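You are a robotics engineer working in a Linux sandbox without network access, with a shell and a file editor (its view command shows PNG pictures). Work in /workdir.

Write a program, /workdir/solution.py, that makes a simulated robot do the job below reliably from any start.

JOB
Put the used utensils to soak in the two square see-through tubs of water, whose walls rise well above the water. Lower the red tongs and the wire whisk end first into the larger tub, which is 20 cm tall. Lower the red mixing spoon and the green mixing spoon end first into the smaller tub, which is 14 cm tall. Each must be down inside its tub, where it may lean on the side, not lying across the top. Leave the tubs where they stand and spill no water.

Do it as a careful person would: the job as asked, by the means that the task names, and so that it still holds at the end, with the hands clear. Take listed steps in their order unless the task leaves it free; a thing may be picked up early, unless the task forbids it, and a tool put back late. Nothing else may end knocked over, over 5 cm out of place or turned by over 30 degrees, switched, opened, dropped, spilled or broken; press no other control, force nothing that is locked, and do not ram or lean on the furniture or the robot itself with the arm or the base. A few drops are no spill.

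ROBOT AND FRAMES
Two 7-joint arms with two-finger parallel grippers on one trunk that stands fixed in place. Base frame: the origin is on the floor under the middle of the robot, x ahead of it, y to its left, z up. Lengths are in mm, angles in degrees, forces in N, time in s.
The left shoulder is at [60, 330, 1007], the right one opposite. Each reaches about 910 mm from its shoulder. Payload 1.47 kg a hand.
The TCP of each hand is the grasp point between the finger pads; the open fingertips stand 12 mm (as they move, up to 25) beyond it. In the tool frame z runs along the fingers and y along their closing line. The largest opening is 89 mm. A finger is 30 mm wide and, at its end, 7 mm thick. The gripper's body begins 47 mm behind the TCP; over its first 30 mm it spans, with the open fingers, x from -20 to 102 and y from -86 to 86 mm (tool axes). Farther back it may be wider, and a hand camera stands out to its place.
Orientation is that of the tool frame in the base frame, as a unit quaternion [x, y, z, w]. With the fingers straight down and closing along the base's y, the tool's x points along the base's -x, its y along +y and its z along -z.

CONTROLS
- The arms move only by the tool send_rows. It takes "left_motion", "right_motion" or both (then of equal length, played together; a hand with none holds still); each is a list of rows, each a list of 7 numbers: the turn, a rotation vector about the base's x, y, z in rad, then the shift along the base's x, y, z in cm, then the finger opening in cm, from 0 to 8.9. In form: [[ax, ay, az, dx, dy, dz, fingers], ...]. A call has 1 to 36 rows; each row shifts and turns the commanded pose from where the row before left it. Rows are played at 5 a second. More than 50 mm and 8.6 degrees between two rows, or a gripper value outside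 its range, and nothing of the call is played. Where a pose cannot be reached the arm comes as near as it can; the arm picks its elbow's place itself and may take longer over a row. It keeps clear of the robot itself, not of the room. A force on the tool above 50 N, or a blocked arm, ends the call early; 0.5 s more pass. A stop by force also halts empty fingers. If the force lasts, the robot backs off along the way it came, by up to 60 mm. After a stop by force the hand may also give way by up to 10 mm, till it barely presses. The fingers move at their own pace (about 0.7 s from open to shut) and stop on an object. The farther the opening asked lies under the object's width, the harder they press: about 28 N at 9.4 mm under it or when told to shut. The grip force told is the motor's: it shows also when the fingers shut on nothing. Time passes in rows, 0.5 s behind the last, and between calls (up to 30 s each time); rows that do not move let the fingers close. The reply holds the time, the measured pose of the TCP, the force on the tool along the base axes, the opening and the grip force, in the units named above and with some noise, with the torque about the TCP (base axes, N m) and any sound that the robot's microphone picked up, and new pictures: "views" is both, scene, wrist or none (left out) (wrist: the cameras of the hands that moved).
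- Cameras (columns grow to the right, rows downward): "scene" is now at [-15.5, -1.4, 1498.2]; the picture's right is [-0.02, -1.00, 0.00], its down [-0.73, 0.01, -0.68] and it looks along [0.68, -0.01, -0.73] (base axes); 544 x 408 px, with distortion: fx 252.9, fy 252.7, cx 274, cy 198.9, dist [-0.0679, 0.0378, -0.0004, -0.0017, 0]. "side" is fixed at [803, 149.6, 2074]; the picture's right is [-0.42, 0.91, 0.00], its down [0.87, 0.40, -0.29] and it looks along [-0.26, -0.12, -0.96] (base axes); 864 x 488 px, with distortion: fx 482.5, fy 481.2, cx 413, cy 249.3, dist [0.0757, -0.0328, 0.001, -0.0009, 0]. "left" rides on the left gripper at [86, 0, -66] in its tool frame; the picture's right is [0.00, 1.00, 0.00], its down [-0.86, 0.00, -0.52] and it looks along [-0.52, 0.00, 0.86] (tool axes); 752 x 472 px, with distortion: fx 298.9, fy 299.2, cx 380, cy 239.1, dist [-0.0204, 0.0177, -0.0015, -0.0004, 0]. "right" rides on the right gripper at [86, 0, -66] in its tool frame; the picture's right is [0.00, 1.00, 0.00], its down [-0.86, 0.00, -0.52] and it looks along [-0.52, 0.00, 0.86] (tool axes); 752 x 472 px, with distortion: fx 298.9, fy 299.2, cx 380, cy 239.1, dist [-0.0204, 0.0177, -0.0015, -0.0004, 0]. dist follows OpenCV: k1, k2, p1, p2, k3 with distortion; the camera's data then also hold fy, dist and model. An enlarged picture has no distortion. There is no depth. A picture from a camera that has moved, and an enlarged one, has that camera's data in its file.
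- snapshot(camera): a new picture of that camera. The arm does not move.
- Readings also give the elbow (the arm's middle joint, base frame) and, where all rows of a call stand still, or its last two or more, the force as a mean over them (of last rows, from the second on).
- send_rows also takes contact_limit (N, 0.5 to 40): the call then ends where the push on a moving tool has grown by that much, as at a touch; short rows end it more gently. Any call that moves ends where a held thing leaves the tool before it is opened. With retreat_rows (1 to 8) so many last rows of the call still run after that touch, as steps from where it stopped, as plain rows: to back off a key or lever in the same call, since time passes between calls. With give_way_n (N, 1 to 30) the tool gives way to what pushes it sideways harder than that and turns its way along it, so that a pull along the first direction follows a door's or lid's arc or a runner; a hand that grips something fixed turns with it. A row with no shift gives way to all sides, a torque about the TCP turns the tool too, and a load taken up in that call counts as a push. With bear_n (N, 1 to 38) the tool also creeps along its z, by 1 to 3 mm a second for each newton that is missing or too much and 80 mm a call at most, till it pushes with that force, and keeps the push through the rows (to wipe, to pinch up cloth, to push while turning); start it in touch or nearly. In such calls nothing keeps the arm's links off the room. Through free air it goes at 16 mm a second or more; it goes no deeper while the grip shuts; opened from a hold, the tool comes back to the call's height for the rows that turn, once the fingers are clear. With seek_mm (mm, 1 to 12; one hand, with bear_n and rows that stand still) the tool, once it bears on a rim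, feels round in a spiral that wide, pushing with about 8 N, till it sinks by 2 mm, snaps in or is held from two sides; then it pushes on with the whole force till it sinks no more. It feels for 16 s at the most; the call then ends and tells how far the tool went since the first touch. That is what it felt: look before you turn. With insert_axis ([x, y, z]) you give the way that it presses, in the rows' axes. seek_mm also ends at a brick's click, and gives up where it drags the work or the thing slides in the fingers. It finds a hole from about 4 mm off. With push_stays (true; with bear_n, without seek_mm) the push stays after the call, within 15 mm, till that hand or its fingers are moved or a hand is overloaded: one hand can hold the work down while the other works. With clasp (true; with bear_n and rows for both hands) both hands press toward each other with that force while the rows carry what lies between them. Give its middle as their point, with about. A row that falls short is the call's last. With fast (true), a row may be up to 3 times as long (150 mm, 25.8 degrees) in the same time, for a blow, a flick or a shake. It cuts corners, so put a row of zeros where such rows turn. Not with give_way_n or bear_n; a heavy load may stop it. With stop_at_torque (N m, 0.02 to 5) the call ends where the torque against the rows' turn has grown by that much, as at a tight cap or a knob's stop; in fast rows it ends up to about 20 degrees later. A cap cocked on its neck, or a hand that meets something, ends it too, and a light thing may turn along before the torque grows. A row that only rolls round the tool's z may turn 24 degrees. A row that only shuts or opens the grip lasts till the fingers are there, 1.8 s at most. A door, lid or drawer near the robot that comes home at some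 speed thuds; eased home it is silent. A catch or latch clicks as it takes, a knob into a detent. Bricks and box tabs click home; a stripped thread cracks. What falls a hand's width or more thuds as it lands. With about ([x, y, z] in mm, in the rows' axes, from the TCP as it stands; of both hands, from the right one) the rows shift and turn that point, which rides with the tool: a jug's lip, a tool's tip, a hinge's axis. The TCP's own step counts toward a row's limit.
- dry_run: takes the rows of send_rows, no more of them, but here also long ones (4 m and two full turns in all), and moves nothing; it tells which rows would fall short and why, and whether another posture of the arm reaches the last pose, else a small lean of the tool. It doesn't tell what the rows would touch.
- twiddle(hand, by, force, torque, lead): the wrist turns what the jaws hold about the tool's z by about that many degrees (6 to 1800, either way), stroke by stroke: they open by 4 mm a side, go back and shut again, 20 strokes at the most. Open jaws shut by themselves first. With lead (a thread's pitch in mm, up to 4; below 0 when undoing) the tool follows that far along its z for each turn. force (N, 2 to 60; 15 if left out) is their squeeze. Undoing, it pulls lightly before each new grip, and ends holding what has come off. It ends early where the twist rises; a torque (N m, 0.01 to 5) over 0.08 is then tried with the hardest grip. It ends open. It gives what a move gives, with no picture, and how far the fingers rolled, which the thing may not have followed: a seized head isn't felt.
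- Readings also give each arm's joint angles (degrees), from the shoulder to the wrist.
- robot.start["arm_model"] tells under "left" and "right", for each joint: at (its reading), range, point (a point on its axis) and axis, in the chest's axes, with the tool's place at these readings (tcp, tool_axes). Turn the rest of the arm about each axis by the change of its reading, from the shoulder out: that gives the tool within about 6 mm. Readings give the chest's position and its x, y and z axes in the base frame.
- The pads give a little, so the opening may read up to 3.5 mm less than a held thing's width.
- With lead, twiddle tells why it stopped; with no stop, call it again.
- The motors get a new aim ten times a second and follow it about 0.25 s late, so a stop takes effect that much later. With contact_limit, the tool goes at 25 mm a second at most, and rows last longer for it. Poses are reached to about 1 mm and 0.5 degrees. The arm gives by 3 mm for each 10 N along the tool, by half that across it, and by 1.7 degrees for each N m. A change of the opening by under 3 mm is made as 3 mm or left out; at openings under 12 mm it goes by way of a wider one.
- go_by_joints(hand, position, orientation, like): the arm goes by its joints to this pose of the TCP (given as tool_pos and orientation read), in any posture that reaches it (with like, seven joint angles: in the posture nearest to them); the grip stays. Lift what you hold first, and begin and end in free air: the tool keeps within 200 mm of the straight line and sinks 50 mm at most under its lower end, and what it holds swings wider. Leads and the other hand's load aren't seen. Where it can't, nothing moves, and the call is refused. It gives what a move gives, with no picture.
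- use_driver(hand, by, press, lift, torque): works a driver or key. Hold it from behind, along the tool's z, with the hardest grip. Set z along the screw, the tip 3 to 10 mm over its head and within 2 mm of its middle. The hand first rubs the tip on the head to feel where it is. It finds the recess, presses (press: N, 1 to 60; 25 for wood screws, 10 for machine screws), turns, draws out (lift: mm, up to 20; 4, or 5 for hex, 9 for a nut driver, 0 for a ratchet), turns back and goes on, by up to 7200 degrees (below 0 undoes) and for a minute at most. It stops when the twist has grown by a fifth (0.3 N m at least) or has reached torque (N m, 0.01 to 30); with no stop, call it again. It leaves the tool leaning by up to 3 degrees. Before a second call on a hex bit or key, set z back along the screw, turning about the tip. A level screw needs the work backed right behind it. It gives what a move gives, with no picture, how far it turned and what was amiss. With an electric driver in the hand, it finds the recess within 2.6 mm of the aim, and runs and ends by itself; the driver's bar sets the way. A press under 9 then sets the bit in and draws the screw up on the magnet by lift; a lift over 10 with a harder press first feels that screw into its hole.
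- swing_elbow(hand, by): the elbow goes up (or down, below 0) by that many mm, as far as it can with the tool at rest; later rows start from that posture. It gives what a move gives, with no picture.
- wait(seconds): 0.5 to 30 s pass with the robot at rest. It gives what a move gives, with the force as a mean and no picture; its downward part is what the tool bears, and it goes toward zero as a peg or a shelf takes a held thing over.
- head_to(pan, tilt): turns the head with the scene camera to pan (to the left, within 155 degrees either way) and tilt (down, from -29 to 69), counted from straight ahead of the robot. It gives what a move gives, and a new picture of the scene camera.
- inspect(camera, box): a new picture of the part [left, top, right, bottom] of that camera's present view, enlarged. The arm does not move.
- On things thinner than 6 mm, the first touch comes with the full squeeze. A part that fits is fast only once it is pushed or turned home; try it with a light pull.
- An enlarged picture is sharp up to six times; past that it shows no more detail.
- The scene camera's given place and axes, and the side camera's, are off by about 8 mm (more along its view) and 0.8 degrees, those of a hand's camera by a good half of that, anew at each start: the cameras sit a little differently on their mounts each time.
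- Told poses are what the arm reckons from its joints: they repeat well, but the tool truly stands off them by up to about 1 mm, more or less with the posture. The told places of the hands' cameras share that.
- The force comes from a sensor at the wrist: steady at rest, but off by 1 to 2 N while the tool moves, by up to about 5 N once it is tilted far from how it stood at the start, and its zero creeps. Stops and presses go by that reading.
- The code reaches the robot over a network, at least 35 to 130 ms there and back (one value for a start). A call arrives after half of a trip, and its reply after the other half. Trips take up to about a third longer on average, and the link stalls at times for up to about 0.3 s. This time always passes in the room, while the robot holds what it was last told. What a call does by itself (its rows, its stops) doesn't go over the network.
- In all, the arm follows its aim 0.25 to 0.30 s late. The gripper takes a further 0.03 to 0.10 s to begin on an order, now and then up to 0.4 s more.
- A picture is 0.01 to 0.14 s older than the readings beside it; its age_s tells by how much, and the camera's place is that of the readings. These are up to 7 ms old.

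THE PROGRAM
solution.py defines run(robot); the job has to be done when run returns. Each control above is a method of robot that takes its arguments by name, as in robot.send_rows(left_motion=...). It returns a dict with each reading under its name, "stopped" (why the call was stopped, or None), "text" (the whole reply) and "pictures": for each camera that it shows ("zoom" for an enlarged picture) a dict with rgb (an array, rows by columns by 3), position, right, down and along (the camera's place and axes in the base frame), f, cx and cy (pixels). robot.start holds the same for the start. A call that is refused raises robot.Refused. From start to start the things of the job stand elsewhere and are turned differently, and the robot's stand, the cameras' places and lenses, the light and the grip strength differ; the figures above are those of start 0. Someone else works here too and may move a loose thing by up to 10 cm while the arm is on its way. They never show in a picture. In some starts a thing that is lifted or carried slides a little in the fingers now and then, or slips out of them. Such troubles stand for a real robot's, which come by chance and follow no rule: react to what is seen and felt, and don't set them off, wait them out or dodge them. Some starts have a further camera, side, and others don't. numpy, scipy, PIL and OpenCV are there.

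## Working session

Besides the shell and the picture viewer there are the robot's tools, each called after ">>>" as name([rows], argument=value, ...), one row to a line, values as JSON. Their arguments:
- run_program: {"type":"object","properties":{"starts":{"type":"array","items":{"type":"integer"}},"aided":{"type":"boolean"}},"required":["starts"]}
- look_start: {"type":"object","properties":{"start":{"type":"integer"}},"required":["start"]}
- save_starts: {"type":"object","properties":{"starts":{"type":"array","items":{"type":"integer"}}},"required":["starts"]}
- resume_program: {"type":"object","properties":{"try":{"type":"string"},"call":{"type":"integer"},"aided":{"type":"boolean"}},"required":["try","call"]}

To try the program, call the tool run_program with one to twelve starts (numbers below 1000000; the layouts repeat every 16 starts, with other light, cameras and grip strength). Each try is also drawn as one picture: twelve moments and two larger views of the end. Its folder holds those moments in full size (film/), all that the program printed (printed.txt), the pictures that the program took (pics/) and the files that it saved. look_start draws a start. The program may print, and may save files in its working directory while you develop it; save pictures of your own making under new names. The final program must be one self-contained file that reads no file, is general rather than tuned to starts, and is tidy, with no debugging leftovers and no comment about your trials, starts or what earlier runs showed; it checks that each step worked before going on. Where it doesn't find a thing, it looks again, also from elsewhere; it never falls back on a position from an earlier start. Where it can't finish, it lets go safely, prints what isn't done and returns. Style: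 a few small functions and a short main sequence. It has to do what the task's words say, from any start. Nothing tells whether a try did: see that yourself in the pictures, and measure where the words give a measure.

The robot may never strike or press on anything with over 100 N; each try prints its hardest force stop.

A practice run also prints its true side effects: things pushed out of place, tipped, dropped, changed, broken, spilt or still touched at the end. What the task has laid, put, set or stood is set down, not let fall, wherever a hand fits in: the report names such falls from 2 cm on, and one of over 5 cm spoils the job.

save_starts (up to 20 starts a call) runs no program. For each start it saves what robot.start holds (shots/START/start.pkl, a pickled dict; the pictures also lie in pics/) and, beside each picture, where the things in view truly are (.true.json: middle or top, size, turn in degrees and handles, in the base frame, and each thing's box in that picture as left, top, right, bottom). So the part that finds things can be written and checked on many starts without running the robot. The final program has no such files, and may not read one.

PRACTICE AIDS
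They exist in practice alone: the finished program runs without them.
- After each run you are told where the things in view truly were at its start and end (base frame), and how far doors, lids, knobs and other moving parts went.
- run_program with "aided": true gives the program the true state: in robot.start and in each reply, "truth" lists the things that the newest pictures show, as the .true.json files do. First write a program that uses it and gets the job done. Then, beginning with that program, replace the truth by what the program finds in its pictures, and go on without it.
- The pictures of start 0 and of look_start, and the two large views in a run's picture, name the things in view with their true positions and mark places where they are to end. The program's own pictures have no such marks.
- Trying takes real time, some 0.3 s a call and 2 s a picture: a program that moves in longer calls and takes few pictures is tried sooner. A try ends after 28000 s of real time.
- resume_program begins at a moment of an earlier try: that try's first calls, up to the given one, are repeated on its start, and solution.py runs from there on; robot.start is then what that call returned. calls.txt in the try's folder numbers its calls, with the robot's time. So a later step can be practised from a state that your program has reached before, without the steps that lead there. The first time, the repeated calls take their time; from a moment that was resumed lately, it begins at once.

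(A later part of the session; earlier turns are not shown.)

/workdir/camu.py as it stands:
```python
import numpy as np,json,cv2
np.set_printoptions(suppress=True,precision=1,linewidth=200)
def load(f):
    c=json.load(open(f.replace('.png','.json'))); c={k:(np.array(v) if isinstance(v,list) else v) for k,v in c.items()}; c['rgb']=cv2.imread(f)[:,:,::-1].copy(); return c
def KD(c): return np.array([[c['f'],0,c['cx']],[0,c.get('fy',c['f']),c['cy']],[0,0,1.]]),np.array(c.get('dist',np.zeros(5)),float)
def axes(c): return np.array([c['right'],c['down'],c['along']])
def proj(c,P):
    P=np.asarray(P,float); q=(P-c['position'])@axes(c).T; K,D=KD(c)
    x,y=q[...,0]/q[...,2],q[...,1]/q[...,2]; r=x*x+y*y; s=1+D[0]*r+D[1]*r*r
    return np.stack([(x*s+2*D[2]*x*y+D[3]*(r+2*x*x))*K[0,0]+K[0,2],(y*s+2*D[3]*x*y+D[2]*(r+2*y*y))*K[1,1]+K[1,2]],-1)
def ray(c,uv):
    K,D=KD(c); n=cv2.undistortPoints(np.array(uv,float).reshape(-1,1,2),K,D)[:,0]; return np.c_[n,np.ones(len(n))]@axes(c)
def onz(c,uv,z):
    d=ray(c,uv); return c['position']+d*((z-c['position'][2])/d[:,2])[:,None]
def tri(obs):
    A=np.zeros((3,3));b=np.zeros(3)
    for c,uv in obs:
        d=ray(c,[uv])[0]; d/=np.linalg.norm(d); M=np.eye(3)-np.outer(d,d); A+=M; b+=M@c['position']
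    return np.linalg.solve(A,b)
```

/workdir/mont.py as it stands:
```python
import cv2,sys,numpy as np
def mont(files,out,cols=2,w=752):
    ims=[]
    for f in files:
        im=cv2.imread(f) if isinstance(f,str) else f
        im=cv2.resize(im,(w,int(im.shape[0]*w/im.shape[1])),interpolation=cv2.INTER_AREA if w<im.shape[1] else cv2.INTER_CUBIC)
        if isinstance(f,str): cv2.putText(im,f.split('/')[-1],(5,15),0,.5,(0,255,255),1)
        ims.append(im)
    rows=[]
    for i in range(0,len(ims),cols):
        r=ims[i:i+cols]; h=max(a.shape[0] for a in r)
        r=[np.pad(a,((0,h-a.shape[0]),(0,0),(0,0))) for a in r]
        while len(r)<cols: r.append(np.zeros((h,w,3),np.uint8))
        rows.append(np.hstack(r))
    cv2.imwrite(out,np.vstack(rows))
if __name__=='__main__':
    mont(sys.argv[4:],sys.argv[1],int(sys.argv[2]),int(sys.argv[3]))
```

>>> run_program(starts=[24,25,26,27,28,29,30,31], aided=true)

```text
start 24: the program ran to its end; ended at 40 s after 31 calls; force stops 0; side effects: none; picture: runs/005_start24/film.png
truly, at the start (base frame, mm): tongs middle [663.0, 343.0, 875.0], turned -6.0 degrees; whisk middle [687.0, 481.0, 888.0], turned -161.0 degrees; mixing spoon middle [668.0, -215.0, 869.0], turned -4.0 degrees; mixing spoon middle [664.0, -320.0, 869.0], turned -163.0 degrees; clear tub middle [636.0, 149.0, 960.0], turned 94.0 degrees
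truly, at the end (base frame, mm): tongs middle [663.0, 343.0, 875.0], turned -6.0 degrees; whisk middle [687.0, 481.0, 888.0], turned -161.0 degrees; mixing spoon middle [668.0, -215.0, 869.0], turned -4.0 degrees; mixing spoon middle [664.0, -320.0, 869.0], turned -163.0 degrees

 right dt 3.6 maxdq 140 err [ 0.  -0.1 -0.2] 0.3 F [0.1, 0.2, 0.1] [-0.04, 0.03, 0.0] want [-49.  -0.  -2.  59.  -0. 122.  -0.] dq [ 18.7  -0.1 -18.7   0.1   0.2  -0.    0.3] None
survey left dt 2.5 maxdq 44 err [-0.2  0.1  0.3] 0.3 F [0.0, -0.1, -0.1] [-0.01, -0.03, 0.0] want [-21. -21.  -0.  94.  11.  78. -21.] dq [ 0.8  0.1 -0.7 -0.2 -0.2  0.2  0. ] None
survey left dt 2.4 maxdq 61 err [-0.1 -0.6 -0. ] 0.1 F [0.0, -0.2, 0.0] [0.01, -0.02, 0.0] want [ 40.  -5.   2.  78. -20.  84.  40.] dq [-3.1  0.1  2.9 -0.1  0.2  0.1 -0.1] None
 left dt 3.7 maxdq 86 err [ 0.9 -0.5 -0.2] 0.3 F [0.1, -0.1, 0.1] [0.01, 0.01, 0.0] want [-49.  -0.  -2.  59.  -0. 122.  -0.] dq [ 40.   -0.5 -38.8   0.5  -0.7  -0.4   0.5] None
survey right dt 1.8 maxdq 46 err [ 0.1 -0.2 -0.5] 0.4 F [0.1, -0.4, 0.4] [0.05, 0.06, 0.02] want [  3. -25.   2.  97.  -2.  76.   5.] dq [-0.   0.2  0.2 -0.2 -0.3  0.3  0.1] None
 right dt 2.2 maxdq 51 err [-0.8 -0.1 -0.3] 0.1 F [0.0, -0.3, 0.1] [0.04, 0.02, 0.0] want [-49.  -0.  -2.  59.  -0. 122.  -0.] dq [ 5.8 -0.1 -5.8  0.1  0.   0.1 -0.1] None
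tongs left dt 3.1 maxdq 72 err [-0.   0.4 -0.1] 0.3 F [-0.1, -0.2, 0.1] [0.01, -0.01, 0.01] want [ -2. -20.   1. 119.   1.  49.  -0.] dq [ 0.7 -0.1 -0.6  0.1 -0.6 -0.1  0.5] None
whisk left dt 2.1 maxdq 12 err [-0.2 -1.2 -0.1] 0.2 F [0.2, -0.1, 0.1] [0.0, 0.02, 0.02] want [-13. -12.  -0. 112.  -0.  49.   0.] dq [ 0.4 -0.  -0.2  0.1 -0.1  0.1 -0. ] None
clear tub200 left dt 1.8 maxdq 31 err [-0.4 -2.2  0.2] 0.3 F [0.0, -0.1, -0.2] [0.0, -0.03, 0.02] want [18. -5. -0. 92. -0. 62.  0.] dq [-0.7  0.1  0.8 -0.1  0.1  0.1  0.4] None
 left dt 3.1 maxdq 66 err [0.9 0.  0. ] 0.2 F [0.5, 0.1, -0.2] [-0.01, 0.07, 0.0] want [-49.  -0.  -2.  59.  -0. 122.  -0.] dq [ 31.7   0.3 -31.5  -0.4  -0.1   0.2   0.1] None
mixing spoon right dt 2.4 maxdq 73 err [ 0.4 -0.3 -0.5] 0.5 F [0.3, -0.3, -0.1] [0.05, 0.03, 0.04] want [ 10. -17.   0. 116.   0.  49.  -0.] dq [-0.2  0.3  0.3 -0.4 -0.1  0.5  0.1] None
mixing spoon right dt 2.1 maxdq 8 err [0.1 0.4 0.4] 0.2 F [0.0, -0.4, 0.0] [0.05, 0.02, 0.03] want [  2. -20.  -1. 119.  -1.  49.   0.] dq [ 0.1 -0.1 -0.1  0.1 -0.1 -0.1  0.1] None
clear tub140 right dt 1.9 maxdq 35 err [ 0.4  1.7 -0.1] 0.4 F [0.0, -0.4, 0.0] [0.06, 0.0, 0.02] want [26.  2. -0. 84.  0. 63. -0.] dq [-5.2  0.4  5.6 -0.5 -0.6  0.3  0.6] None
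 right dt 2.6 maxdq 70 err [-0.1  0.7  0. ] 0.1 F [0.0, -0.2, -0.2] [0.04, 0.0, 0.0] want [-49.  -0.  -2.  59.  -0. 122.  -0.] dq [ 30.5  -0.4 -29.7   0.4  -0.7  -0.2   0.6] None

start 25: the program ran to its end; ended at 40 s after 31 calls; force stops 0; side effects: none; picture: runs/005_start25/film.png
truly, at the start (base frame, mm): tongs middle [595.0, 225.0, 875.0], turned 0.0 degrees; whisk middle [712.0, 333.0, 888.0], turned -10.0 degrees; mixing spoon middle [736.0, -248.0, 869.0], turned 91.0 degrees; mixing spoon middle [592.0, -453.0, 869.0], turned 18.0 degrees; clear tub middle [596.0, 83.0, 960.0], turned 163.0 degrees; clear tub middle [565.0, -156.0, 930.0], turned -98.0 degrees
truly, at the end (base frame, mm): tongs middle [595.0, 225.0, 875.0], turned 0.0 degrees; whisk middle [712.0, 333.0, 888.0], turned -10.0 degrees; mixing spoon middle [736.0, -248.0, 869.0], turned 91.0 degrees; mixing spoon middle [592.0, -453.0, 869.0], turned 18.0 degrees
-0.2 -0.6  0.5] 0.2 F [-0.2, 0.1, -0.1] [-0.01, -0.02, 0.0] want [-49.  -1.  -2.  59.  -0. 122.  -0.] dq [ 11.1   0.1 -11.   -0.3  -0.1   0.1   0.1] None
survey left dt 2.2 maxdq 44 err [-0.2  0.2 -0.5] 0.4 F [-0.7, -1.4, 0.3] [0.19, -0.09, 0.12] want [-21. -21.  -0.  94.  11.  78. -21.] dq [ 1.3 -0.  -0.7 -0.1 -0.9  0.1  0.6] None
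survey left dt 2.3 maxdq 61 err [ 0.1 -0.5  0.1] 0.3 F [-0.9, -1.5, 0.6] [0.19, -0.08, 0.13] want [ 40.  -5.   2.  78. -20.  84.  40.] dq [-3.4  0.3  3.1 -0.6  0.4  0.3 -0.2] None
 left dt 3.6 maxdq 85 err [0.4 0.1 0.1] 0.2 F [0.2, 0.1, 0.1] [-0.01, 0.02, 0.0] want [-49.  -0.  -2.  59.  -0. 122.  -0.] dq [ 39.6  -0.1 -39.   -0.2  -0.3   0.    0.3] None
survey right dt 1.8 maxdq 46 err [-0.   0.8  0.2] 0.3 F [-0.1, 0.8, -0.4] [-0.08, -0.07, -0.03] want [  3. -25.   2.  97.  -2.  76.   5.] dq [-0.3  0.1  0.3 -0.2 -0.1  0.1 -0. ] None
 right dt 2.4 maxdq 51 err [-1.1 -0.8 -0.2] 0.4 F [0.0, 0.0, -0.2] [0.01, 0.0, 0.0] want [-49.  -1.  -2.  59.  -0. 122.  -0.] dq [ 6.9  0.1 -7.1 -0.1  0.1  0.1 -0.6] None
tongs left dt 3.0 maxdq 70 err [-0.2 -0.5  0.1] 0.3 F [-0.8, -1.6, 0.9] [0.23, -0.06, 0.15] want [  9. -31.   1. 128.   1.  52.  -1.] dq [ 0.1 -0.2  0.   0.2  0.1 -0.3  0.2] None
whisk left dt 2.2 maxdq 21 err [ 0.1 -0.8  0.1] 0.3 F [-0.8, -1.7, 0.4] [0.23, -0.1, 0.15] want [ -0. -10.   0. 110.   0.  49.  -0.] dq [ 3.9  0.1 -3.3 -0.3 -0.9  0.4  0.8] None
clear tub200 left dt 2.3 maxdq 21 err [ 1.1  1.1 -0.7] 0.2 F [-0.8, -1.6, 0.8] [0.24, -0.06, 0.15] want [24. -8.  0. 95.  0. 62. -0.] dq [-1.3 -0.   1.2  0.1  0.1 -0.2 -0.2] None
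 left dt 2.4 maxdq 72 err [ 0.2  0.6 -1. ] 0.2 F [0.2, -0.1, 0.0] [0.02, 0.04, 0.01] want [-49.  -0.  -2.  59.  -0. 122.  -0.] dq [ 12.2  -0.3 -12.1   0.5   0.1  -0.4  -0. ] None
mixing spoon right dt 2.3 maxdq 73 err [-0.1  0.8 -0.3] 0.1 F [-0.2, 0.2, -0.6] [-0.01, -0.08, -0.01] want [  6.  -5.   0. 105.   0.  49.  -0.] dq [-4.5 -0.1  4.2  0.1  0.6 -0.1 -0.5] None
mixing spoon right dt 1.5 maxdq 26 err [-0.4 -0.9 -0.1] 0.4 F [-0.5, 0.5, -0.4] [-0.08, -0.09, -0.02] want [-15. -31.   2. 128.   2.  52.  -1.] dq [ 0.9 -0.2 -0.9  0.3 -0.2 -0.2 -0.2] None
clear tub140 right dt 2.5 maxdq 34 err [-0.1 -1.9 -0.1] 0.2 F [-0.5, 0.1, -0.4] [-0.01, -0.1, -0.02] want [ 19. -19.  -0. 105.  -0.  63.   0.] dq [-1.2 -0.2  0.7  0.3  0.6 -0.1 -0.5] None
 right dt 3.1 maxdq 67 err [ 0.7 -0.1 -0.2] 0.2 F [-0.1, -0.1, -0.4] [0.02, -0.01, 0.01] want [-49.  -1.  -2.  59.  -0. 122.  -0.] dq [ 6.3  0.  -6.  -0.  -0.2 -0.2  0.1] None

start 26: the program ran to its end; ended at 40 s after 31 calls; force stops 0; side effects: none; picture: runs/005_start26/film.png
truly, at the start (base frame, mm): tongs middle [652.0, 233.0, 875.0], turned 3.0 degrees; whisk middle [653.0, 533.0, 888.0], turned 36.0 degrees; mixing spoon middle [512.0, -344.0, 869.0], turned 174.0 degrees; mixing spoon middle [533.0, -474.0, 869.0], turned -3.0 degrees; clear tub middle [478.0, 78.0, 960.0], turned -82.0 degrees; clear tub middle [577.0, -198.0, 930.0], turned 69.0 degrees
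truly, at the end (base frame, mm): tongs middle [652.0, 233.0, 875.0], turned 3.0 degrees; whisk middle [653.0, 533.0, 888.0], turned 36.0 degrees; mixing spoon middle [512.0, -344.0, 869.0], turned 174.0 degrees; mixing spoon middle [533.0, -474.0, 869.0], turned -3.0 degrees
 right dt 3.7 maxdq 139 err [0.  0.1 0.1] 0.3 F [-0.2, 0.1, 0.0] [-0.02, -0.02, 0.0] want [-49.  -0.  -2.  59.  -0. 122.  -0.] dq [ 12.7  -0.2 -12.5   0.3  -0.2  -0.2   0.2] None
survey left dt 2.0 maxdq 44 err [ 0.5 -0.1  0.1] 0.3 F [1.4, 0.7, -0.1] [-0.08, 0.17, -0.05] want [-21. -21.  -0.  94.  11.  78. -21.] dq [ 1.1  0.1 -0.7 -0.2 -0.7  0.1  0.5] None
survey left dt 2.3 maxdq 61 err [-0.3 -0.2  0.2] 0.2 F [1.1, 0.7, -0.2] [-0.07, 0.13, -0.07] want [ 40.  -5.   2.  78. -20.  84.  40.] dq [-2.6  0.   2.5 -0.1  0.   0.1 -0. ] None
 left dt 2.9 maxdq 86 err [ 0.1 -0.1 -0.3] 0.2 F [0.0, -0.1, 0.1] [0.02, -0.02, 0.01] want [-49.  -0.  -2.  59.  -0. 122.  -0.] dq [ 14.9  -0.1 -14.8   0.1   0.   -0.1   0.1] None
survey right dt 1.7 maxdq 45 err [-0.1  0.5  0.4] 0.4 F [-0.2, 0.0, 0.4] [0.01, 0.0, 0.01] want [  3. -25.   2.  97.  -2.  76.   5.] dq [-0.6  0.1  0.5  0.  -0.   0.1  0.1] None
 right dt 2.9 maxdq 51 err [ 1.4  0.9 -0.2] 0.1 F [0.0, 0.1, 0.1] [-0.03, 0.0, 0.01] want [-49.  -0.  -2.  59.  -0. 122.  -0.] dq [ 3.1 -0.1 -2.8  0.1  0.  -0.1  0.2] None
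tongs left dt 2.3 maxdq 72 err [ 0.2 -0.   0.3] 0.2 F [1.5, 0.8, -0.2] [-0.1, 0.18, -0.09] want [  9. -20.   0. 120.   0.  50.  -0.] dq [-0.1  0.1  0.2 -0.1 -0.2  0.1  0.1] None
whisk left dt 2.3 maxdq 29 err [-0.  -0.8  0.5] 0.3 F [1.2, 0.4, 0.6] [-0.04, 0.19, 0.0] want [-20. -15.   1. 115.   0.  49.  -0.] dq [ 0.2 -0.2 -0.1  0.3 -0.1 -0.4  0.1] None
clear tub200 left dt 2.8 maxdq 50 err [-0.   0.2  0.3] 0.3 F [0.9, 1.0, -0.4] [-0.13, 0.08, -0.1] want [ 31. -27.   0. 112.   0.  64.  -0.] dq [ 0.5 -0.  -0.4  0.  -0.2 -0.1  0.3] None
 left dt 3.3 maxdq 80 err [ 0.7  0.  -0.2] 0.2 F [0.0, 0.0, 0.1] [0.0, -0.02, 0.01] want [-49.  -0.  -2.  59.  -0. 122.  -0.] dq [ 2.9 -0.2 -2.8  0.2  0.  -0.2 -0. ] None
mixing spoon right dt 3.2 maxdq 80 err [ 0.6 -0.5 -0.1] 0.4 F [0.3, 0.0, 0.5] [-0.01, 0.09, 0.0] want [ -2. -50.   0. 139.   0.  60.  -0.] dq [-0.2  0.2  0.1 -0.2 -0.   0.1 -0.1] None
mixing spoon right dt 1.3 maxdq 18 err [ 0.6 -0.4 -0.4] 0.2 F [0.5, 0.2, 0.2] [-0.01, 0.07, -0.03] want [-20. -41.   2. 134.   2.  56.  -2.] dq [-0.2  0.1  0.   0.   0.3 -0.2 -0.4] None
clear tub140 right dt 1.6 maxdq 34 err [0.9 0.7 0.3] 0.2 F [0.6, 0.3, 0.1] [-0.04, 0.08, -0.01] want [ 14. -19.  -0. 105.  -0.  63.   0.] dq [-0.5  0.4  0.4 -0.4  0.1  0.3 -0.1] None
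 right dt 3.0 maxdq 63 err [1.  0.6 0.3] 0.2 F [0.2, 0.0, 0.2] [0.0, 0.03, 0.02] want [-49.  -0.  -2.  59.  -0. 122.  -0.] dq [ 9.3 -0.2 -9.   0.2  0.  -0.1  0.1] None

start 27: the program ran to its end; ended at 40 s after 31 calls; force stops 0; side effects: none; picture: runs/005_start27/film.png
truly, at the start (base frame, mm): tongs middle [652.0, 264.0, 875.0], turned 5.0 degrees; whisk middle [592.0, 477.0, 888.0], turned 84.0 degrees; mixing spoon middle [514.0, -221.0, 869.0], turned -3.0 degrees; mixing spoon middle [455.0, -361.0, 869.0], turned 160.0 degrees; clear tub middle [511.0, 106.0, 960.0], turned 14.0 degrees
truly, at the end (base frame, mm): tongs middle [652.0, 264.0, 875.0], turned 5.0 degrees; whisk middle [592.0, 477.0, 888.0], turned 84.0 degrees; mixing spoon middle [514.0, -221.0, 869.0], turned -3.0 degrees; mixing spoon middle [455.0, -361.0, 869.0], turned 160.0 degrees
right dt 3.5 maxdq 136 err [ 0.  -0.2 -0.1] 0.3 F [0.4, -0.3, 0.5] [0.05, 0.07, 0.01] want [-49.  -0.  -2.  59.  -0. 122.  -0.] dq [ 27.3  -0.1 -27.1  -0.    0.   -0.    0.2] None
survey left dt 2.1 maxdq 44 err [-0.4 -0.5 -0.3] 0.4 F [-0.1, 0.0, -0.1] [0.0, -0.02, -0.01] want [-21. -21.  -0.  94.  11.  78. -21.] dq [ 2.3  0.  -1.4  0.1 -1.1 -0.   0.6] None
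survey left dt 2.4 maxdq 61 err [-0.5 -0.2  0.9] 0.3 F [-0.5, 0.0, 0.0] [0.0, -0.05, -0.01] want [ 40.  -5.   2.  78. -20.  84.  40.] dq [-3.2  0.1  3.  -0.2  0.1  0.1 -0. ] None
 left dt 3.0 maxdq 86 err [-0.6  0.1  0.1] 0.2 F [0.3, -0.4, 0.2] [0.07, 0.06, 0.0] want [-49.  -0.  -2.  59.  -0. 122.  -0.] dq [ 39.9  -0.4 -39.    0.3  -0.6  -0.2   0.2] None
survey right dt 1.7 maxdq 45 err [-0.1  0.1  0.1] 0.2 F [0.2, 0.2, 1.3] [-0.02, 0.11, 0.0] want [  3. -25.   2.  97.  -2.  76.   5.] dq [-1.2  0.   0.9 -0.   0.3  0.1 -0.2] None
 right dt 3.0 maxdq 50 err [0.1 0.  0.2] 0.2 F [0.0, 0.0, 0.1] [-0.01, 0.01, 0.0] want [-49.  -0.  -2.  59.  -0. 122.  -0.] dq [ 2.9  0.1 -3.  -0.1  0.2  0.1  0. ] None
tongs left dt 2.3 maxdq 72 err [-0.1 -0.2 -0.6] 0.1 F [-0.5, -0.1, 0.0] [0.0, -0.06, 0.0] want [  6. -21.  -0. 120.  -0.  50.   0.] dq [ 0.7  0.1 -0.5  0.1 -0.2 -0.2  0.1] None
whisk left dt 1.5 maxdq 20 err [-0.2  0.1  0.3] 0.3 F [-0.2, -0.2, 0.1] [0.04, -0.03, 0.0] want [-13. -30.  -2. 127.  -2.  52.   1.] dq [ 0.3  0.  -0.4  0.1  0.2 -0.1 -0.3] None
clear tub200 left dt 2.6 maxdq 39 err [ 0.1  0.9 -0.3] 0.2 F [-0.6, 0.0, -0.1] [0.0, -0.08, 0.01] want [ 27. -25.  -0. 110.  -0.  64.   0.] dq [-0.5  0.   0.3 -0.   0.3  0.1 -0.2] None
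 left dt 3.2 maxdq 75 err [ 0.3 -0.3 -0.1] 0.1 F [0.0, -0.5, 0.3] [0.08, 0.02, -0.01] want [-49.  -0.  -2.  59.  -0. 122.  -0.] dq [ 8.4 -0.  -8.1  0.1 -0.1 -0.   0.1] None
mixing spoon right dt 2.4 maxdq 79 err [0.3 1.1 0.6] 0.3 F [0.2, -0.1, 0.9] [0.0, 0.08, 0.03] want [ 10. -47.   2. 137.   3.  59.  -2.] dq [-0.2  0.2  0.4 -0.2 -0.1  0.   0.5] None
mixing spoon right dt 1.3 maxdq 15 err [ 0.9  0.6 -0.2] 0.2 F [0.0, 0.0, 0.5] [-0.01, 0.03, 0.01] want [ -4. -62.  -0. 143.  -0.  68.   0.] dq [ 0.1  0.2 -0.  -0.1 -0.  -0.1  0.2] None
clear tub140 right dt 2.8 maxdq 49 err [ 0.6 -0.9  0.4] 0.2 F [0.1, 0.0, 0.7] [-0.02, 0.06, 0.02] want [ 24. -12.   0.  99.   0.  62.  -0.] dq [-1.3  0.1  1.  -0.2  0.4  0.2 -0.3] None
 right dt 3.2 maxdq 71 err [ 0.9  0.2 -0.5] 0.2 F [0.8, 0.1, 0.4] [-0.01, 0.12, 0.0] want [-49.  -0.  -2.  59.  -0. 122.  -0.] dq [ 7.6  0.1 -7.6 -0.1  0.2  0.1  0.2] None

start 28: the program ran to its end; ended at 33 s after 27 calls; force stops 0; side effects: none; picture: runs/005_start28/film.png
truly, at the start (base frame, mm): tongs middle [645.0, 274.0, 875.0], turned 0.0 degrees; whisk middle [645.0, 400.0, 888.0], turned -156.0 degrees; mixing spoon middle [589.0, -253.0, 869.0], turned -171.0 degrees; mixing spoon middle [690.0, -386.0, 869.0], turned 24.0 degrees
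truly, at the end (base frame, mm): tongs middle [645.0, 274.0, 875.0], turned 0.0 degrees; whisk middle [645.0, 400.0, 888.0], turned -156.0 degrees; mixing spoon middle [589.0, -253.0, 869.0], turned -171.0 degrees; mixing spoon middle [690.0, -386.0, 869.0], turned 24.0 degrees
 left dt 3.5 maxdq 138 err [-0.4  0.6  0.7] 0.2 F [0.1, 0.1, -0.3] [-0.02, 0.02, -0.01] want [-49.  -0.  -2.  59.  -0. 122.  -0.] dq [ 14.2   0.3 -14.4  -0.5   0.2   0.3  -0. ] None
 right dt 3.7 maxdq 144 err [-0.4 -0.5  0.5] 0.3 F [0.1, 0.1, 0.0] [-0.02, 0.02, 0.0] want [-49.  -0.  -2.  59.  -0. 122.  -0.] dq [ 13.5  -0.4 -13.4   0.4  -0.2  -0.3   0.2] None
survey left dt 2.1 maxdq 44 err [-0.  -0.4 -0. ] 0.3 F [-0.5, 0.4, -0.1] [-0.04, -0.08, -0.07] want [-21. -21.  -0.  94.  11.  78. -21.] dq [ 2.8  0.1 -1.9 -0.3 -1.3  0.1  1. ] None
survey left dt 2.2 maxdq 60 err [-0.3 -0.2 -0.2] 0.4 F [0.4, 0.0, 0.1] [0.02, 0.07, -0.03] want [ 40.  -5.   2.  78. -20.  84.  40.] dq [-4.3  0.3  3.8 -0.5  0.5  0.4 -0.3] None
 left dt 2.8 maxdq 85 err [-0.6  0.4  0. ] 0.2 F [0.5, 0.2, -0.2] [-0.02, 0.09, 0.0] want [-49.  -0.  -2.  59.  -0. 122.  -0.] dq [ 39.   -0.4 -38.1   0.3  -0.6  -0.3   0.6] None
survey right dt 1.8 maxdq 45 err [ 0.7  0.6 -0.5] 0.5 F [-0.2, 0.4, -0.4] [-0.05, -0.07, -0.03] want [  3. -25.   2.  97.  -2.  76.   5.] dq [-0.1  0.4  0.2 -0.4 -0.3  0.4  0.2] None
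 right dt 2.0 maxdq 51 err [-0.2 -0.3 -0.6] 0.2 F [0.1, -0.4, -0.2] [0.05, 0.01, 0.0] want [-49.  -0.  -2.  59.  -0. 122.  -0.] dq [ 6.8 -0.4 -6.7  0.6  0.  -0.4  0.2] None
tongs left dt 2.4 maxdq 72 err [-0.1 -0.5 -0.4] 0.3 F [-0.3, 0.0, 0.2] [0.02, -0.03, -0.03] want [  6. -23.  -0. 122.  -0.  50.   0.] dq [ 0.3  0.1 -0.1 -0.1 -0.3  0.1  0.2] None
whisk left dt 1.3 maxdq 13 err [0.  0.2 0.3] 0.3 F [0.1, -0.1, -0.1] [0.04, 0.01, -0.01] want [ -7. -22.  -0. 121.  -0.  50.   0.] dq [ 0.6  0.1 -0.5 -0.2 -0.1  0.1  0.1] None
 left dt 2.3 maxdq 72 err [0.  0.3 0.1] 0.1 F [-0.4, -0.3, -0.2] [0.04, -0.04, 0.0] want [-49.  -0.  -2.  59.  -0. 122.  -0.] dq [ 5.9 -0.  -5.7  0.1 -0.2 -0.1  0.1] None
mixing spoon right dt 2.2 maxdq 70 err [-0.2 -0.1  0.3] 0.2 F [-0.4, -0.1, -0.1] [0.0, -0.06, 0.0] want [  7. -33.   1. 129.   1.  53.  -1.] dq [-0.4  0.1  0.2 -0.2  0.3  0.2 -0.3] None
mixing spoon right dt 2.1 maxdq 19 err [-1.   0.8 -0. ] 0.2 F [-0.6, 0.0, -0.3] [0.0, -0.09, 0.01] want [ -6. -14.   1. 114.   0.  49.  -0.] dq [ 0.1 -0.2 -0.2  0.1  0.1  0.   0.1] None
 right dt 3.1 maxdq 73 err [ 0.3  0.3 -0.3] 0.2 F [0.3, 0.1, 0.1] [-0.01, 0.04, 0.0] want [-49.  -0.  -2.  59.  -0. 122.  -0.] dq [ 10.2  -0.1 -10.    0.2  -0.1  -0.    0.2] None

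start 29: the program ran to its end; ended at 41 s after 31 calls; force stops 0; side effects: none; picture: runs/005_start29/film.png
truly, at the start (base frame, mm): tongs middle [587.0, 309.0, 875.0], turned -172.0 degrees; whisk middle [550.0, 645.0, 888.0], turned -98.0 degrees; mixing spoon middle [532.0, -80.0, 869.0], turned 85.0 degrees; mixing spoon middle [762.0, -303.0, 869.0], turned 177.0 degrees
truly, at the end (base frame, mm): tongs middle [587.0, 309.0, 875.0], turned -172.0 degrees; whisk middle [550.0, 645.0, 888.0], turned -98.0 degrees; mixing spoon middle [532.0, -80.0, 869.0], turned 85.0 degrees; mixing spoon middle [762.0, -303.0, 869.0], turned 177.0 degrees
137 err [-0.4 -0.3 -0.6] 0.2 F [-0.1, 0.4, 0.2] [-0.05, -0.02, 0.01] want [-49.  -0.  -2.  59.  -0. 122.  -0.] dq [ 14.   -0.  -14.    0.1   0.    0.    0.2] None
survey left dt 1.9 maxdq 44 err [-0.2  0.5 -0.1] 0.4 F [0.2, 0.5, 0.1] [-0.09, 0.04, -0.04] want [-21. -21.  -0.  94.  11.  78. -21.] dq [ 1.3  0.1 -0.9 -0.3 -0.6  0.2  0.3] None
survey left dt 2.3 maxdq 61 err [-0.1 -0.2  0.1] 0.3 F [0.0, 0.1, -0.3] [-0.04, 0.0, -0.01] want [ 40.  -5.   2.  78. -20.  84.  40.] dq [-1.9  0.4  1.6 -0.5  0.4  0.4 -0.2] None
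 left dt 3.4 maxdq 87 err [ 0.7 -0.1 -0.4] 0.2 F [0.1, -0.1, 0.0] [0.02, 0.01, 0.0] want [-49.  -0.  -2.  59.  -0. 122.  -0.] dq [ 19.6  -0.2 -19.1   0.3  -0.2  -0.3   0.2] None
survey right dt 1.7 maxdq 46 err [-0.3  0.7  0.4] 0.3 F [-0.7, 0.5, 0.2] [-0.06, -0.11, -0.03] want [  3. -25.   2.  97.  -2.  76.   5.] dq [-0.4  0.2  0.2 -0.4  0.2  0.3  0. ] None
 right dt 2.8 maxdq 51 err [0.2 0.8 0.1] 0.2 F [-0.1, 0.0, 0.1] [0.0, -0.03, 0.0] want [-49.  -0.  -2.  59.  -0. 122.  -0.] dq [ 3.9 -0.3 -3.7  0.4  0.  -0.3  0.3] None
tongs left dt 3.0 maxdq 71 err [ 0.4 -0.5 -0.4] 0.3 F [0.2, 0.2, -0.3] [-0.05, 0.01, -0.02] want [  3. -35.  -0. 130.  -0.  53.   0.] dq [-0.5  0.1  0.5 -0.1  0.2 -0.1 -0. ] None
whisk left dt 2.4 maxdq 35 err [ 0.3 -1.6  0.2] 0.1 F [0.2, -0.1, -0.4] [-0.01, 0.03, 0.01] want [-33. -24.   0. 122.   0.  50.  -0.] dq [ 0.7 -0.1 -0.3  0.  -0.5  0.1  0.5] None
clear tub200 left dt 2.6 maxdq 49 err [-0.4  0.9 -0.1] 0.1 F [0.2, -0.1, -0.4] [-0.03, 0.0, 0.0] want [17.  8. -1. 76.  0. 65. -0.] dq [-0.7 -0.2  0.7  0.2 -0.  -0.1  0. ] None
 left dt 2.2 maxdq 65 err [-0.8  0.7  0.4] 0.3 F [0.0, 0.0, 0.1] [0.0, 0.01, -0.01] want [-49.  -0.  -2.  59.  -0. 122.  -0.] dq [ 29.3  -0.  -29.2  -0.1   0.    0.    0. ] None
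mixing spoon right dt 3.0 maxdq 73 err [-0.2 -0.6  0.3] 0.3 F [-0.2, 0.8, 0.0] [-0.12, -0.04, -0.06] want [ 28. -33.  -0. 129.  -0.  53.   0.] dq [-0.8 -0.   0.5 -0.1  0.5  0.3 -0.2] None
mixing spoon right dt 2.4 maxdq 33 err [-1.1  1.1  1.1] 0.2 F [-1.0, 0.7, -0.1] [-0.11, -0.16, -0.06] want [  3.  -1.  -1. 100.  -0.  49.   0.] dq [ 2.  -0.3 -1.9  0.3 -0.1 -0.2  0.3] None
clear tub140 right dt 2.2 maxdq 26 err [ 0.4 -1.6 -0. ] 0.3 F [-0.4, 0.5, -0.1] [-0.08, -0.07, -0.05] want [25.  9.  0. 75. -0. 65.  0.] dq [-1.6 -0.2  1.8  0.4 -0.7 -0.2  0.3] None
 right dt 3.1 maxdq 73 err [ 0.6  0.4 -0.3] 0.2 F [0.0, 0.0, 0.1] [0.0, -0.02, 0.0] want [-49.  -0.  -2.  59.  -0. 122.  -0.] dq [ 16.2   0.1 -16.   -0.1   0.    0.1  -0. ] None

start 30: the program ran to its end; ended at 39 s after 31 calls; force stops 0; side effects: none; picture: runs/005_start30/film.png
truly, at the start (base frame, mm): tongs middle [535.0, 355.0, 875.0], turned 5.0 degrees; whisk middle [555.0, 607.0, 888.0], turned -68.0 degrees; mixing spoon middle [560.0, -190.0, 869.0], turned 0.0 degrees; mixing spoon middle [674.0, -262.0, 869.0], turned 177.0 degrees; clear tub middle [601.0, -33.0, 930.0], turned 90.0 degrees; clear tub middle [607.0, 177.0, 960.0], turned 150.0 degrees
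truly, at the end (base frame, mm): tongs middle [535.0, 355.0, 875.0], turned 5.0 degrees; whisk middle [555.0, 607.0, 888.0], turned -68.0 degrees; mixing spoon middle [560.0, -190.0, 869.0], turned 0.0 degrees; mixing spoon middle [674.0, -262.0, 869.0], turned 177.0 degrees
5 maxdq 132 err [ 0.  -0.8  0.1] 0.3 F [0.0, 0.1, 0.2] [-0.02, -0.01, 0.0] want [-49.  -1.  -2.  59.  -0. 122.  -0.] dq [ 23.1   0.4 -23.3  -0.6   0.2   0.3   0. ] None
survey left dt 2.1 maxdq 44 err [ 0.4 -0.3 -0.2] 0.4 F [1.0, -0.2, 0.5] [0.02, 0.17, 0.0] want [-21. -21.  -0.  94.  11.  78. -21.] dq [ 0.7 -0.  -0.4  0.1 -0.5 -0.2  0.6] None
survey left dt 2.4 maxdq 61 err [ 0.2 -0.3 -0.5] 0.4 F [0.5, -0.4, 0.1] [0.05, 0.06, 0.03] want [ 40.  -5.   2.  78. -20.  84.  40.] dq [-3.9 -0.2  3.5  0.5  0.4 -0.6 -0.3] None
 left dt 2.8 maxdq 85 err [-0.2 -0.1  0.1] 0.1 F [0.6, -0.4, 0.4] [0.07, 0.08, 0.0] want [-49.  -0.  -2.  59.  -0. 122.  -0.] dq [ 39.1  -0.1 -38.6  -0.1  -0.4   0.    0.3] None
survey right dt 1.9 maxdq 46 err [-0.   0.4 -0.1] 0.1 F [0.2, -0.2, 0.0] [0.01, 0.01, 0.02] want [  3. -25.   2.  97.  -2.  76.   5.] dq [ 0.  -0.   0.1  0.  -0.2 -0.1  0.1] None
 right dt 2.1 maxdq 52 err [-1.  -0.9 -0.1] 0.4 F [-0.1, 0.1, -0.1] [-0.02, 0.0, -0.01] want [-49.  -1.  -2.  59.  -0. 122.  -0.] dq [ 6.4 -0.2 -6.7  0.2  0.3 -0.3 -0.2] None
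tongs left dt 2.4 maxdq 78 err [-0.4  0.3  0.1] 0.2 F [0.9, -0.7, 0.5] [0.09, 0.15, 0.06] want [ -3. -45.  -0. 136.  -0.  58.   0.] dq [ 0.1  0.  -0.1 -0.2 -0.   0.2  0.2] None
whisk left dt 2.3 maxdq 27 err [-0.  -0.4 -0.3] 0.3 F [1.4, -1.0, 0.1] [0.12, 0.18, 0.12] want [-29. -27.   0. 125.   0.  51.  -0.] dq [-0.2 -0.2  0.1  0.2  0.4 -0.2 -0.5] None
clear tub200 left dt 2.7 maxdq 45 err [-0.3  1.4  0.6] 0.3 F [0.9, -0.5, -0.2] [0.06, 0.09, 0.01] want [ 15. -12.   0.  99.   0.  62.  -0.] dq [-1.   0.   0.7 -0.2  0.2  0.4 -0.1] None
 left dt 2.2 maxdq 63 err [-0.4  1.6 -0.1] 0.1 F [0.0, -0.4, -0.1] [0.08, 0.01, 0.0] want [-49.  -0.  -2.  59.  -0. 122.  -0.] dq [ 9.4  0.1 -9.5 -0.2  0.  -0.1 -0.1] None
mixing spoon right dt 2.3 maxdq 73 err [ 0.4  0.  -0.1] 0.3 F [-0.2, 0.0, 0.0] [-0.01, -0.02, 0.0] want [ 18. -36.  -2. 131.  -2.  54.   2.] dq [-1.  -0.1  0.8  0.1  0.5 -0.2 -0.1] None
mixing spoon right dt 1.4 maxdq 19 err [ 0.1 -0.4  0.1] 0.5 F [-0.3, 0.3, -0.2] [-0.05, -0.07, -0.02] want [  7. -17.  -0. 117.  -0.  49.   0.] dq [ 0.   0.2 -0.1 -0.3  0.2  0.6 -0.2] None
clear tub140 right dt 2.3 maxdq 27 err [ 0.3 -0.7  0.1] 0.2 F [0.1, 0.1, -0.1] [-0.01, 0.0, 0.0] want [29. -3.  0. 89.  0. 62. -0.] dq [-2.4 -0.2  2.1  0.3  0.4 -0.2 -0.4] None
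 right dt 3.3 maxdq 75 err [ 0.9 -0.2 -0.2] 0.4 F [-0.1, 0.2, 0.0] [-0.03, -0.01, 0.0] want [-49.  -1.  -2.  59.  -0. 122.  -0.] dq [ 34.5  -0.1 -33.7  -0.   -0.7  -0.2   0.2] None

start 31: the program ran to its end; ended at 38 s after 29 calls; force stops 0; side effects: none; picture: runs/005_start31/film.png
truly, at the start (base frame, mm): tongs middle [624.0, 263.0, 875.0], turned 12.0 degrees; whisk middle [549.0, 592.0, 888.0], turned 150.0 degrees; mixing spoon middle [624.0, -244.0, 869.0], turned 0.0 degrees; mixing spoon middle [639.0, -388.0, 869.0], turned 28.0 degrees; clear tub middle [630.0, 100.0, 960.0], turned -90.0 degrees
truly, at the end (base frame, mm): tongs middle [624.0, 263.0, 875.0], turned 12.0 degrees; whisk middle [549.0, 592.0, 888.0], turned 150.0 degrees; mixing spoon middle [624.0, -244.0, 869.0], turned 0.0 degrees; mixing spoon middle [639.0, -388.0, 869.0], turned 28.0 degrees
t 3.6 maxdq 143 err [-0.5  0.2  0.3] 0.2 F [0.2, -0.6, -0.3] [0.09, 0.03, 0.01] want [-49.  -0.  -2.  59.  -0. 122.  -0.] dq [ 11.5  -0.1 -11.3   0.1  -0.2  -0.1   0.2] None
 right dt 3.6 maxdq 137 err [ 0.5 -0.7 -0.5] 0.4 F [0.1, 0.1, -0.5] [-0.02, 0.01, -0.01] want [-49.  -0.  -2.  59.  -0. 122.  -0.] dq [ 16.5   0.3 -16.4  -0.3  -0.1   0.1   0.3] None
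survey left dt 2.1 maxdq 44 err [-0.  -0.7  0.2] 0.3 F [0.4, 0.1, 0.1] [-0.01, 0.04, -0.02] want [-21. -21.  -0.  94.  11.  78. -21.] dq [ 0.   0.2  0.1 -0.4 -0.1  0.3  0.1] None
survey left dt 2.4 maxdq 61 err [ 0.3 -0.3 -0. ] 0.3 F [0.3, 0.0, 0.0] [0.0, 0.03, 0.0] want [ 40.  -5.   2.  78. -20.  84.  40.] dq [-2.5  0.   2.3 -0.   0.  -0.1  0.2] None
 left dt 3.6 maxdq 86 err [ 0.5 -0.2 -0.4] 0.1 F [0.1, 0.0, -0.1] [0.0, 0.01, 0.01] want [-49.  -0.  -2.  59.  -0. 122.  -0.] dq [ 20.7  -0.1 -20.3   0.2  -0.1  -0.2   0.3] None
survey right dt 1.9 maxdq 46 err [ 0.7  0.6 -0. ] 0.2 F [0.0, -0.3, 0.0] [0.02, 0.0, 0.0] want [  3. -25.   2.  97.  -2.  76.   5.] dq [-0.4  0.2  0.3 -0.3  0.2  0.2 -0.3] None
 right dt 2.3 maxdq 51 err [-0.6 -0.5  0.4] 0.1 F [-0.1, 0.0, 0.1] [-0.01, -0.03, -0.01] want [-49.  -0.  -2.  59.  -0. 122.  -0.] dq [ 4.7  0.1 -4.7 -0.2 -0.1 -0.  -0.1] None
tongs left dt 3.0 maxdq 71 err [ 0.   0.3 -0.4] 0.1 F [0.3, 0.3, -0.2] [-0.04, 0.02, -0.03] want [  6. -27.   0. 125.   0.  51.  -0.] dq [-1.   0.   0.8  0.1  0.3 -0.1 -0.2] None
whisk left dt 2.5 maxdq 33 err [ 1.  -1.4 -0.1] 0.3 F [0.3, 0.4, 0.0] [-0.04, 0.02, -0.01] want [-28. -29.  -0. 127.  -0.  51.   0.] dq [ 0.8 -0.  -0.5  0.1 -0.2 -0.1  0.1] None
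clear tub200 left dt 2.7 maxdq 49 err [0.8 1.5 0.1] 0.2 F [0.3, 0.0, 0.0] [0.0, 0.03, -0.01] want [22. -3. -0. 90. -0. 62.  0.] dq [-1.6 -0.1  1.4  0.2  0.  -0.2 -0.1] None
 left dt 3.1 maxdq 69 err [ 1.2 -0.5 -0.1] 0.2 F [0.2, 0.0, 0.0] [0.0, 0.02, 0.0] want [-49.  -0.  -2.  59.  -0. 122.  -0.] dq [ 32.6  -0.  -32.1  -0.1  -0.2  -0.    0.6] None
mixing spoon right dt 2.3 maxdq 71 err [-0.4  0.7  0.1] 0.3 F [-0.1, 0.1, -0.1] [-0.01, -0.04, -0.04] want [  8. -26.   1. 124.   0.  51.  -0.] dq [-0.1 -0.   0.2 -0.   0.2  0.1 -0.2] None
mixing spoon right dt 1.2 maxdq 13 err [-0.4 -0.4  0.4] 0.3 F [-0.2, 0.2, 0.2] [-0.04, -0.02, -0.04] want [ -6. -24.  -0. 123.  -0.  50.   0.] dq [ 0.1  0.1 -0.2 -0.2  0.2  0.2 -0.5] None
 right dt 2.4 maxdq 71 err [-0.5 -0.3 -0.6] 0.1 F [0.1, 0.5, -0.1] [-0.08, 0.03, -0.01] want [-49.  -0.  -2.  59.  -0. 122.  -0.] dq [ 6.8 -0.2 -6.6  0.4 -0.2 -0.3 -0. ] None
```

```bash
cd /workdir; cat > data.py <<'E'
import pickle,glob,json,numpy as np
def runlog(s):
    f=glob.glob(f'runs/00[45]_start{s}/log.pkl')[0]; return pickle.load(open(f,'rb'))
def pics(s):
    st,log=runlog(s); out=[]
    for n,t,a,r in log:
        for c,p in r.get('pictures',{}).items(): out.append((t,c,a.get('camera','scene'),p,r))
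    return st,out
def make():
    L={}
    for s in range(16,32):
        st,log=runlog(s); th=list(st['truth'])
        for n,t,a,r in log: th+=r.get('truth',[])
        for f in glob.glob(f'shots/{s-16}/pics/*.true.json'): th+=json.load(open(f))['things']
        d={}
        sp=sorted({(t['centre'][1],t['centre'][0],t['yaw']) for t in th if t['name']=='mixing spoon'})
        d['green']=[sp[0][1],sp[0][0],sp[0][2]]; d['red']=[sp[-1][1],sp[-1][0],sp[-1][2]]
        for t in th:
            n=t['name']
            if n in('clear tub',): n='large' if t['size'][2]==200 else 'small'
            if n=='tub': n='large' if t['size'][0]>140 else 'small'; t=dict(t,centre=t.get('top',t.get('centre'))); 
            if n in('large','small','tongs','whisk'): d.setdefault(n,[*t['centre'][:2],t['yaw']])
        L[s-16]=d; print(s-16,d)
    print([t for t in th if t['name']=='tub'][:1])
    json.dump(L,open('layouts.json','w'))
if __name__=='__main__': make()
E
python3 data.py; python3 -c "
from data import *
for s in (19,22,28,31):
  st,log=runlog(s)
  print({json.dumps(t) for n,_,a,r in [(0,0,0,st)]+log for t in r.get('truth',[]) if t['name'] not in('tongs','whisk','mixing spoon')})
"
python3 -c "
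from data import *
from camu import *
from mont import mont
def ortho(c,z,F):
    X,Y=np.meshgrid(np.arange(1200,250,-2.5),np.arange(950,-650,-2.5),indexing='ij')
    uv=proj(c,np.stack([X,Y,X*0+z],-1)).astype('f4'); return cv2.remap(F,uv[...,0],uv[...,1],cv2.INTER_LINEAR)
ims=[]
for s in (19,25,29):
    st,P=pics(s)
    for t,c,cam,p,r in P:
        if t=='survey' and c!='zoom': ims.append(ortho(p,870,p['rgb'][:,:,::-1].copy()))
mont(ims,'my/a.png',3,640)
"
```

```text
0 {'green': [506.0, -435.0, 12.0], 'red': [614.0, -317.0, 6.0], 'tongs': [579.0, 345.0, -99.0], 'whisk': [818.0, 303.0, -97.0], 'large': [516.0, 52.0, -9.0], 'small': [836.0, -152.0, -167.0]}
1 {'green': [599.0, -388.0, -23.0], 'red': [671.0, -236.0, -2.0], 'tongs': [581.0, 178.0, 109.0], 'whisk': [599.0, 552.0, -120.0], 'small': [535.0, -98.0, -21.0], 'large': [780.0, 71.0, -127.0]}
2 {'green': [538.0, -318.0, -12.0], 'red': [564.0, -190.0, 174.0], 'tongs': [590.0, 319.0, -174.0], 'whisk': [654.0, 539.0, -172.0], 'large': [429.0, 148.0, 179.0], 'small': [651.0, 42.0, -24.0]}
3 {'green': [635.0, -425.0, -150.0], 'red': [610.0, -290.0, 0.0], 'tongs': [811.0, 196.0, 1.0], 'whisk': [666.0, 436.0, -74.0], 'small': [863.0, -199.0, 61.0], 'large': [538.0, 62.0, 79.0]}
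4 {'green': [707.0, -387.0, 29.0], 'red': [466.0, -191.0, -111.0], 'tongs': [610.0, 260.0, 13.0], 'whisk': [693.0, 517.0, 13.0], 'large': [546.0, 90.0, -104.0], 'small': [678.0, -121.0, 103.0]}
5 {'green': [728.0, -321.0, 92.0], 'red': [508.0, -246.0, 0.0], 'tongs': [671.0, 261.0, 177.0], 'whisk': [607.0, 464.0, -81.0], 'large': [654.0, 131.0, 179.0], 'small': [582.0, -102.0, 110.0]}
6 {'green': [578.0, -434.0, 168.0], 'red': [560.0, -290.0, 0.0], 'tongs': [493.0, 119.0, 80.0], 'whisk': [806.0, 364.0, 88.0], 'large': [650.0, 56.0, -79.0], 'small': [802.0, -230.0, -158.0]}
7 {'green': [782.0, -385.0, 13.0], 'red': [561.0, -275.0, 1.0], 'tongs': [662.0, 232.0, -176.0], 'whisk': [715.0, 404.0, 20.0], 'large': [496.0, 91.0, 3.0], 'small': [611.0, -100.0, 179.0]}
8 {'green': [664.0, -320.0, -163.0], 'red': [668.0, -215.0, -4.0], 'tongs': [663.0, 343.0, -6.0], 'whisk': [687.0, 481.0, -161.0], 'large': [636.0, 149.0, 94.0], 'small': [633.0, -49.0, -80.0]}
9 {'green': [592.0, -453.0, 18.0], 'red': [736.0, -248.0, 91.0], 'tongs': [595.0, 225.0, 0.0], 'whisk': [712.0, 333.0, -10.0], 'large': [596.0, 83.0, 163.0], 'small': [565.0, -156.0, -98.0]}
10 {'green': [533.0, -474.0, -3.0], 'red': [512.0, -344.0, 174.0], 'tongs': [652.0, 233.0, 3.0], 'whisk': [653.0, 533.0, 36.0], 'large': [478.0, 78.0, -82.0], 'small': [577.0, -198.0, 69.0]}
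11 {'green': [455.0, -361.0, 160.0], 'red': [514.0, -221.0, -3.0], 'tongs': [652.0, 264.0, 5.0], 'whisk': [592.0, 477.0, 84.0], 'large': [511.0, 106.0, 14.0], 'small': [580.0, -100.0, -90.0]}
12 {'green': [690.0, -386.0, 24.0], 'red': [589.0, -253.0, -171.0], 'tongs': [645.0, 274.0, 0.0], 'whisk': [645.0, 400.0, -156.0], 'large': [761.0, 107.0, -9.0], 'small': [848.0, -124.0, 22.0]}
13 {'green': [762.0, -303.0, 177.0], 'red': [532.0, -80.0, 85.0], 'tongs': [587.0, 309.0, -172.0], 'whisk': [550.0, 645.0, -98.0], 'large': [704.0, 151.0, -88.0], 'small': [668.0, -40.0, -85.0]}
14 {'green': [674.0, -262.0, 177.0], 'red': [560.0, -190.0, 0.0], 'tongs': [535.0, 355.0, 5.0], 'whisk': [555.0, 607.0, -68.0], 'small': [601.0, -33.0, 90.0], 'large': [607.0, 177.0, 150.0]}
15 {'green': [639.0, -388.0, 28.0], 'red': [624.0, -244.0, 0.0], 'tongs': [624.0, 263.0, 12.0], 'whisk': [549.0, 592.0, 150.0], 'large': [630.0, 100.0, -90.0], 'small': [804.0, -89.0, 76.0]}
[]
{'{"name": "clear tub", "centre": [863.0, -199.0, 930.0], "size": [150.0, 150.0, 140.0], "yaw": 61.0, "tilt": 0, "foot_top_z": [860.0, 1000.0]}', '{"name": "steel bowl", "centre": [1066.0, 147.0, 900.0], "size": [200.0, 200.0, 81.0], "yaw": -92.0, "tilt": 180, "foot_top_z": [860.0, 941.0]}', '{"name": "clear tub", "centre": [538.0, 62.0, 960.0], "size": [170.0, 170.0, 200.0], "yaw": 79.0, "tilt": 0, "foot_top_z": [860.0, 1060.0]}', '{"name": "tub", "top": [863.0, -199.0, 864.0], "size": [97.0, 97.0], "yaw": 61.0}'}
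{'{"name": "steel bowl", "centre": [1014.0, 358.0, 895.0], "size": [170.0, 170.0, 71.0], "yaw": -89.0, "tilt": 180, "foot_top_z": [860.0, 931.0]}', '{"name": "clear tub", "centre": [650.0, 56.0, 960.0], "size": [170.0, 170.0, 200.0], "yaw": -79.0, "tilt": 0, "foot_top_z": [860.0, 1060.0]}', '{"name": "clear tub", "centre": [802.0, -230.0, 930.0], "size": [150.0, 150.0, 140.0], "yaw": -158.0, "tilt": 0, "foot_top_z": [860.0, 1000.0]}', '{"name": "steel bowl", "centre": [1015.0, 567.0, 900.0], "size": [200.0, 200.0, 81.0], "yaw": -93.0, "tilt": 180, "foot_top_z": [860.0, 941.0]}'}
{'{"name": "clear tub", "centre": [761.0, 107.0, 960.0], "size": [170.0, 170.0, 200.0], "yaw": -9.0, "tilt": 0, "foot_top_z": [860.0, 1060.0]}', '{"name": "clear tub", "centre": [848.0, -124.0, 930.0], "size": [150.0, 150.0, 140.0], "yaw": 22.0, "tilt": 0, "foot_top_z": [860.0, 1000.0]}'}
{'{"name": "clear tub", "centre": [630.0, 100.0, 960.0], "size": [170.0, 170.0, 200.0], "yaw": -90.0, "tilt": 0, "foot_top_z": [860.0, 1060.0]}', '{"name": "clear tub", "centre": [804.0, -89.0, 930.0], "size": [150.0, 150.0, 140.0], "yaw": 76.0, "tilt": 0, "foot_top_z": [860.0, 1000.0]}'}
```

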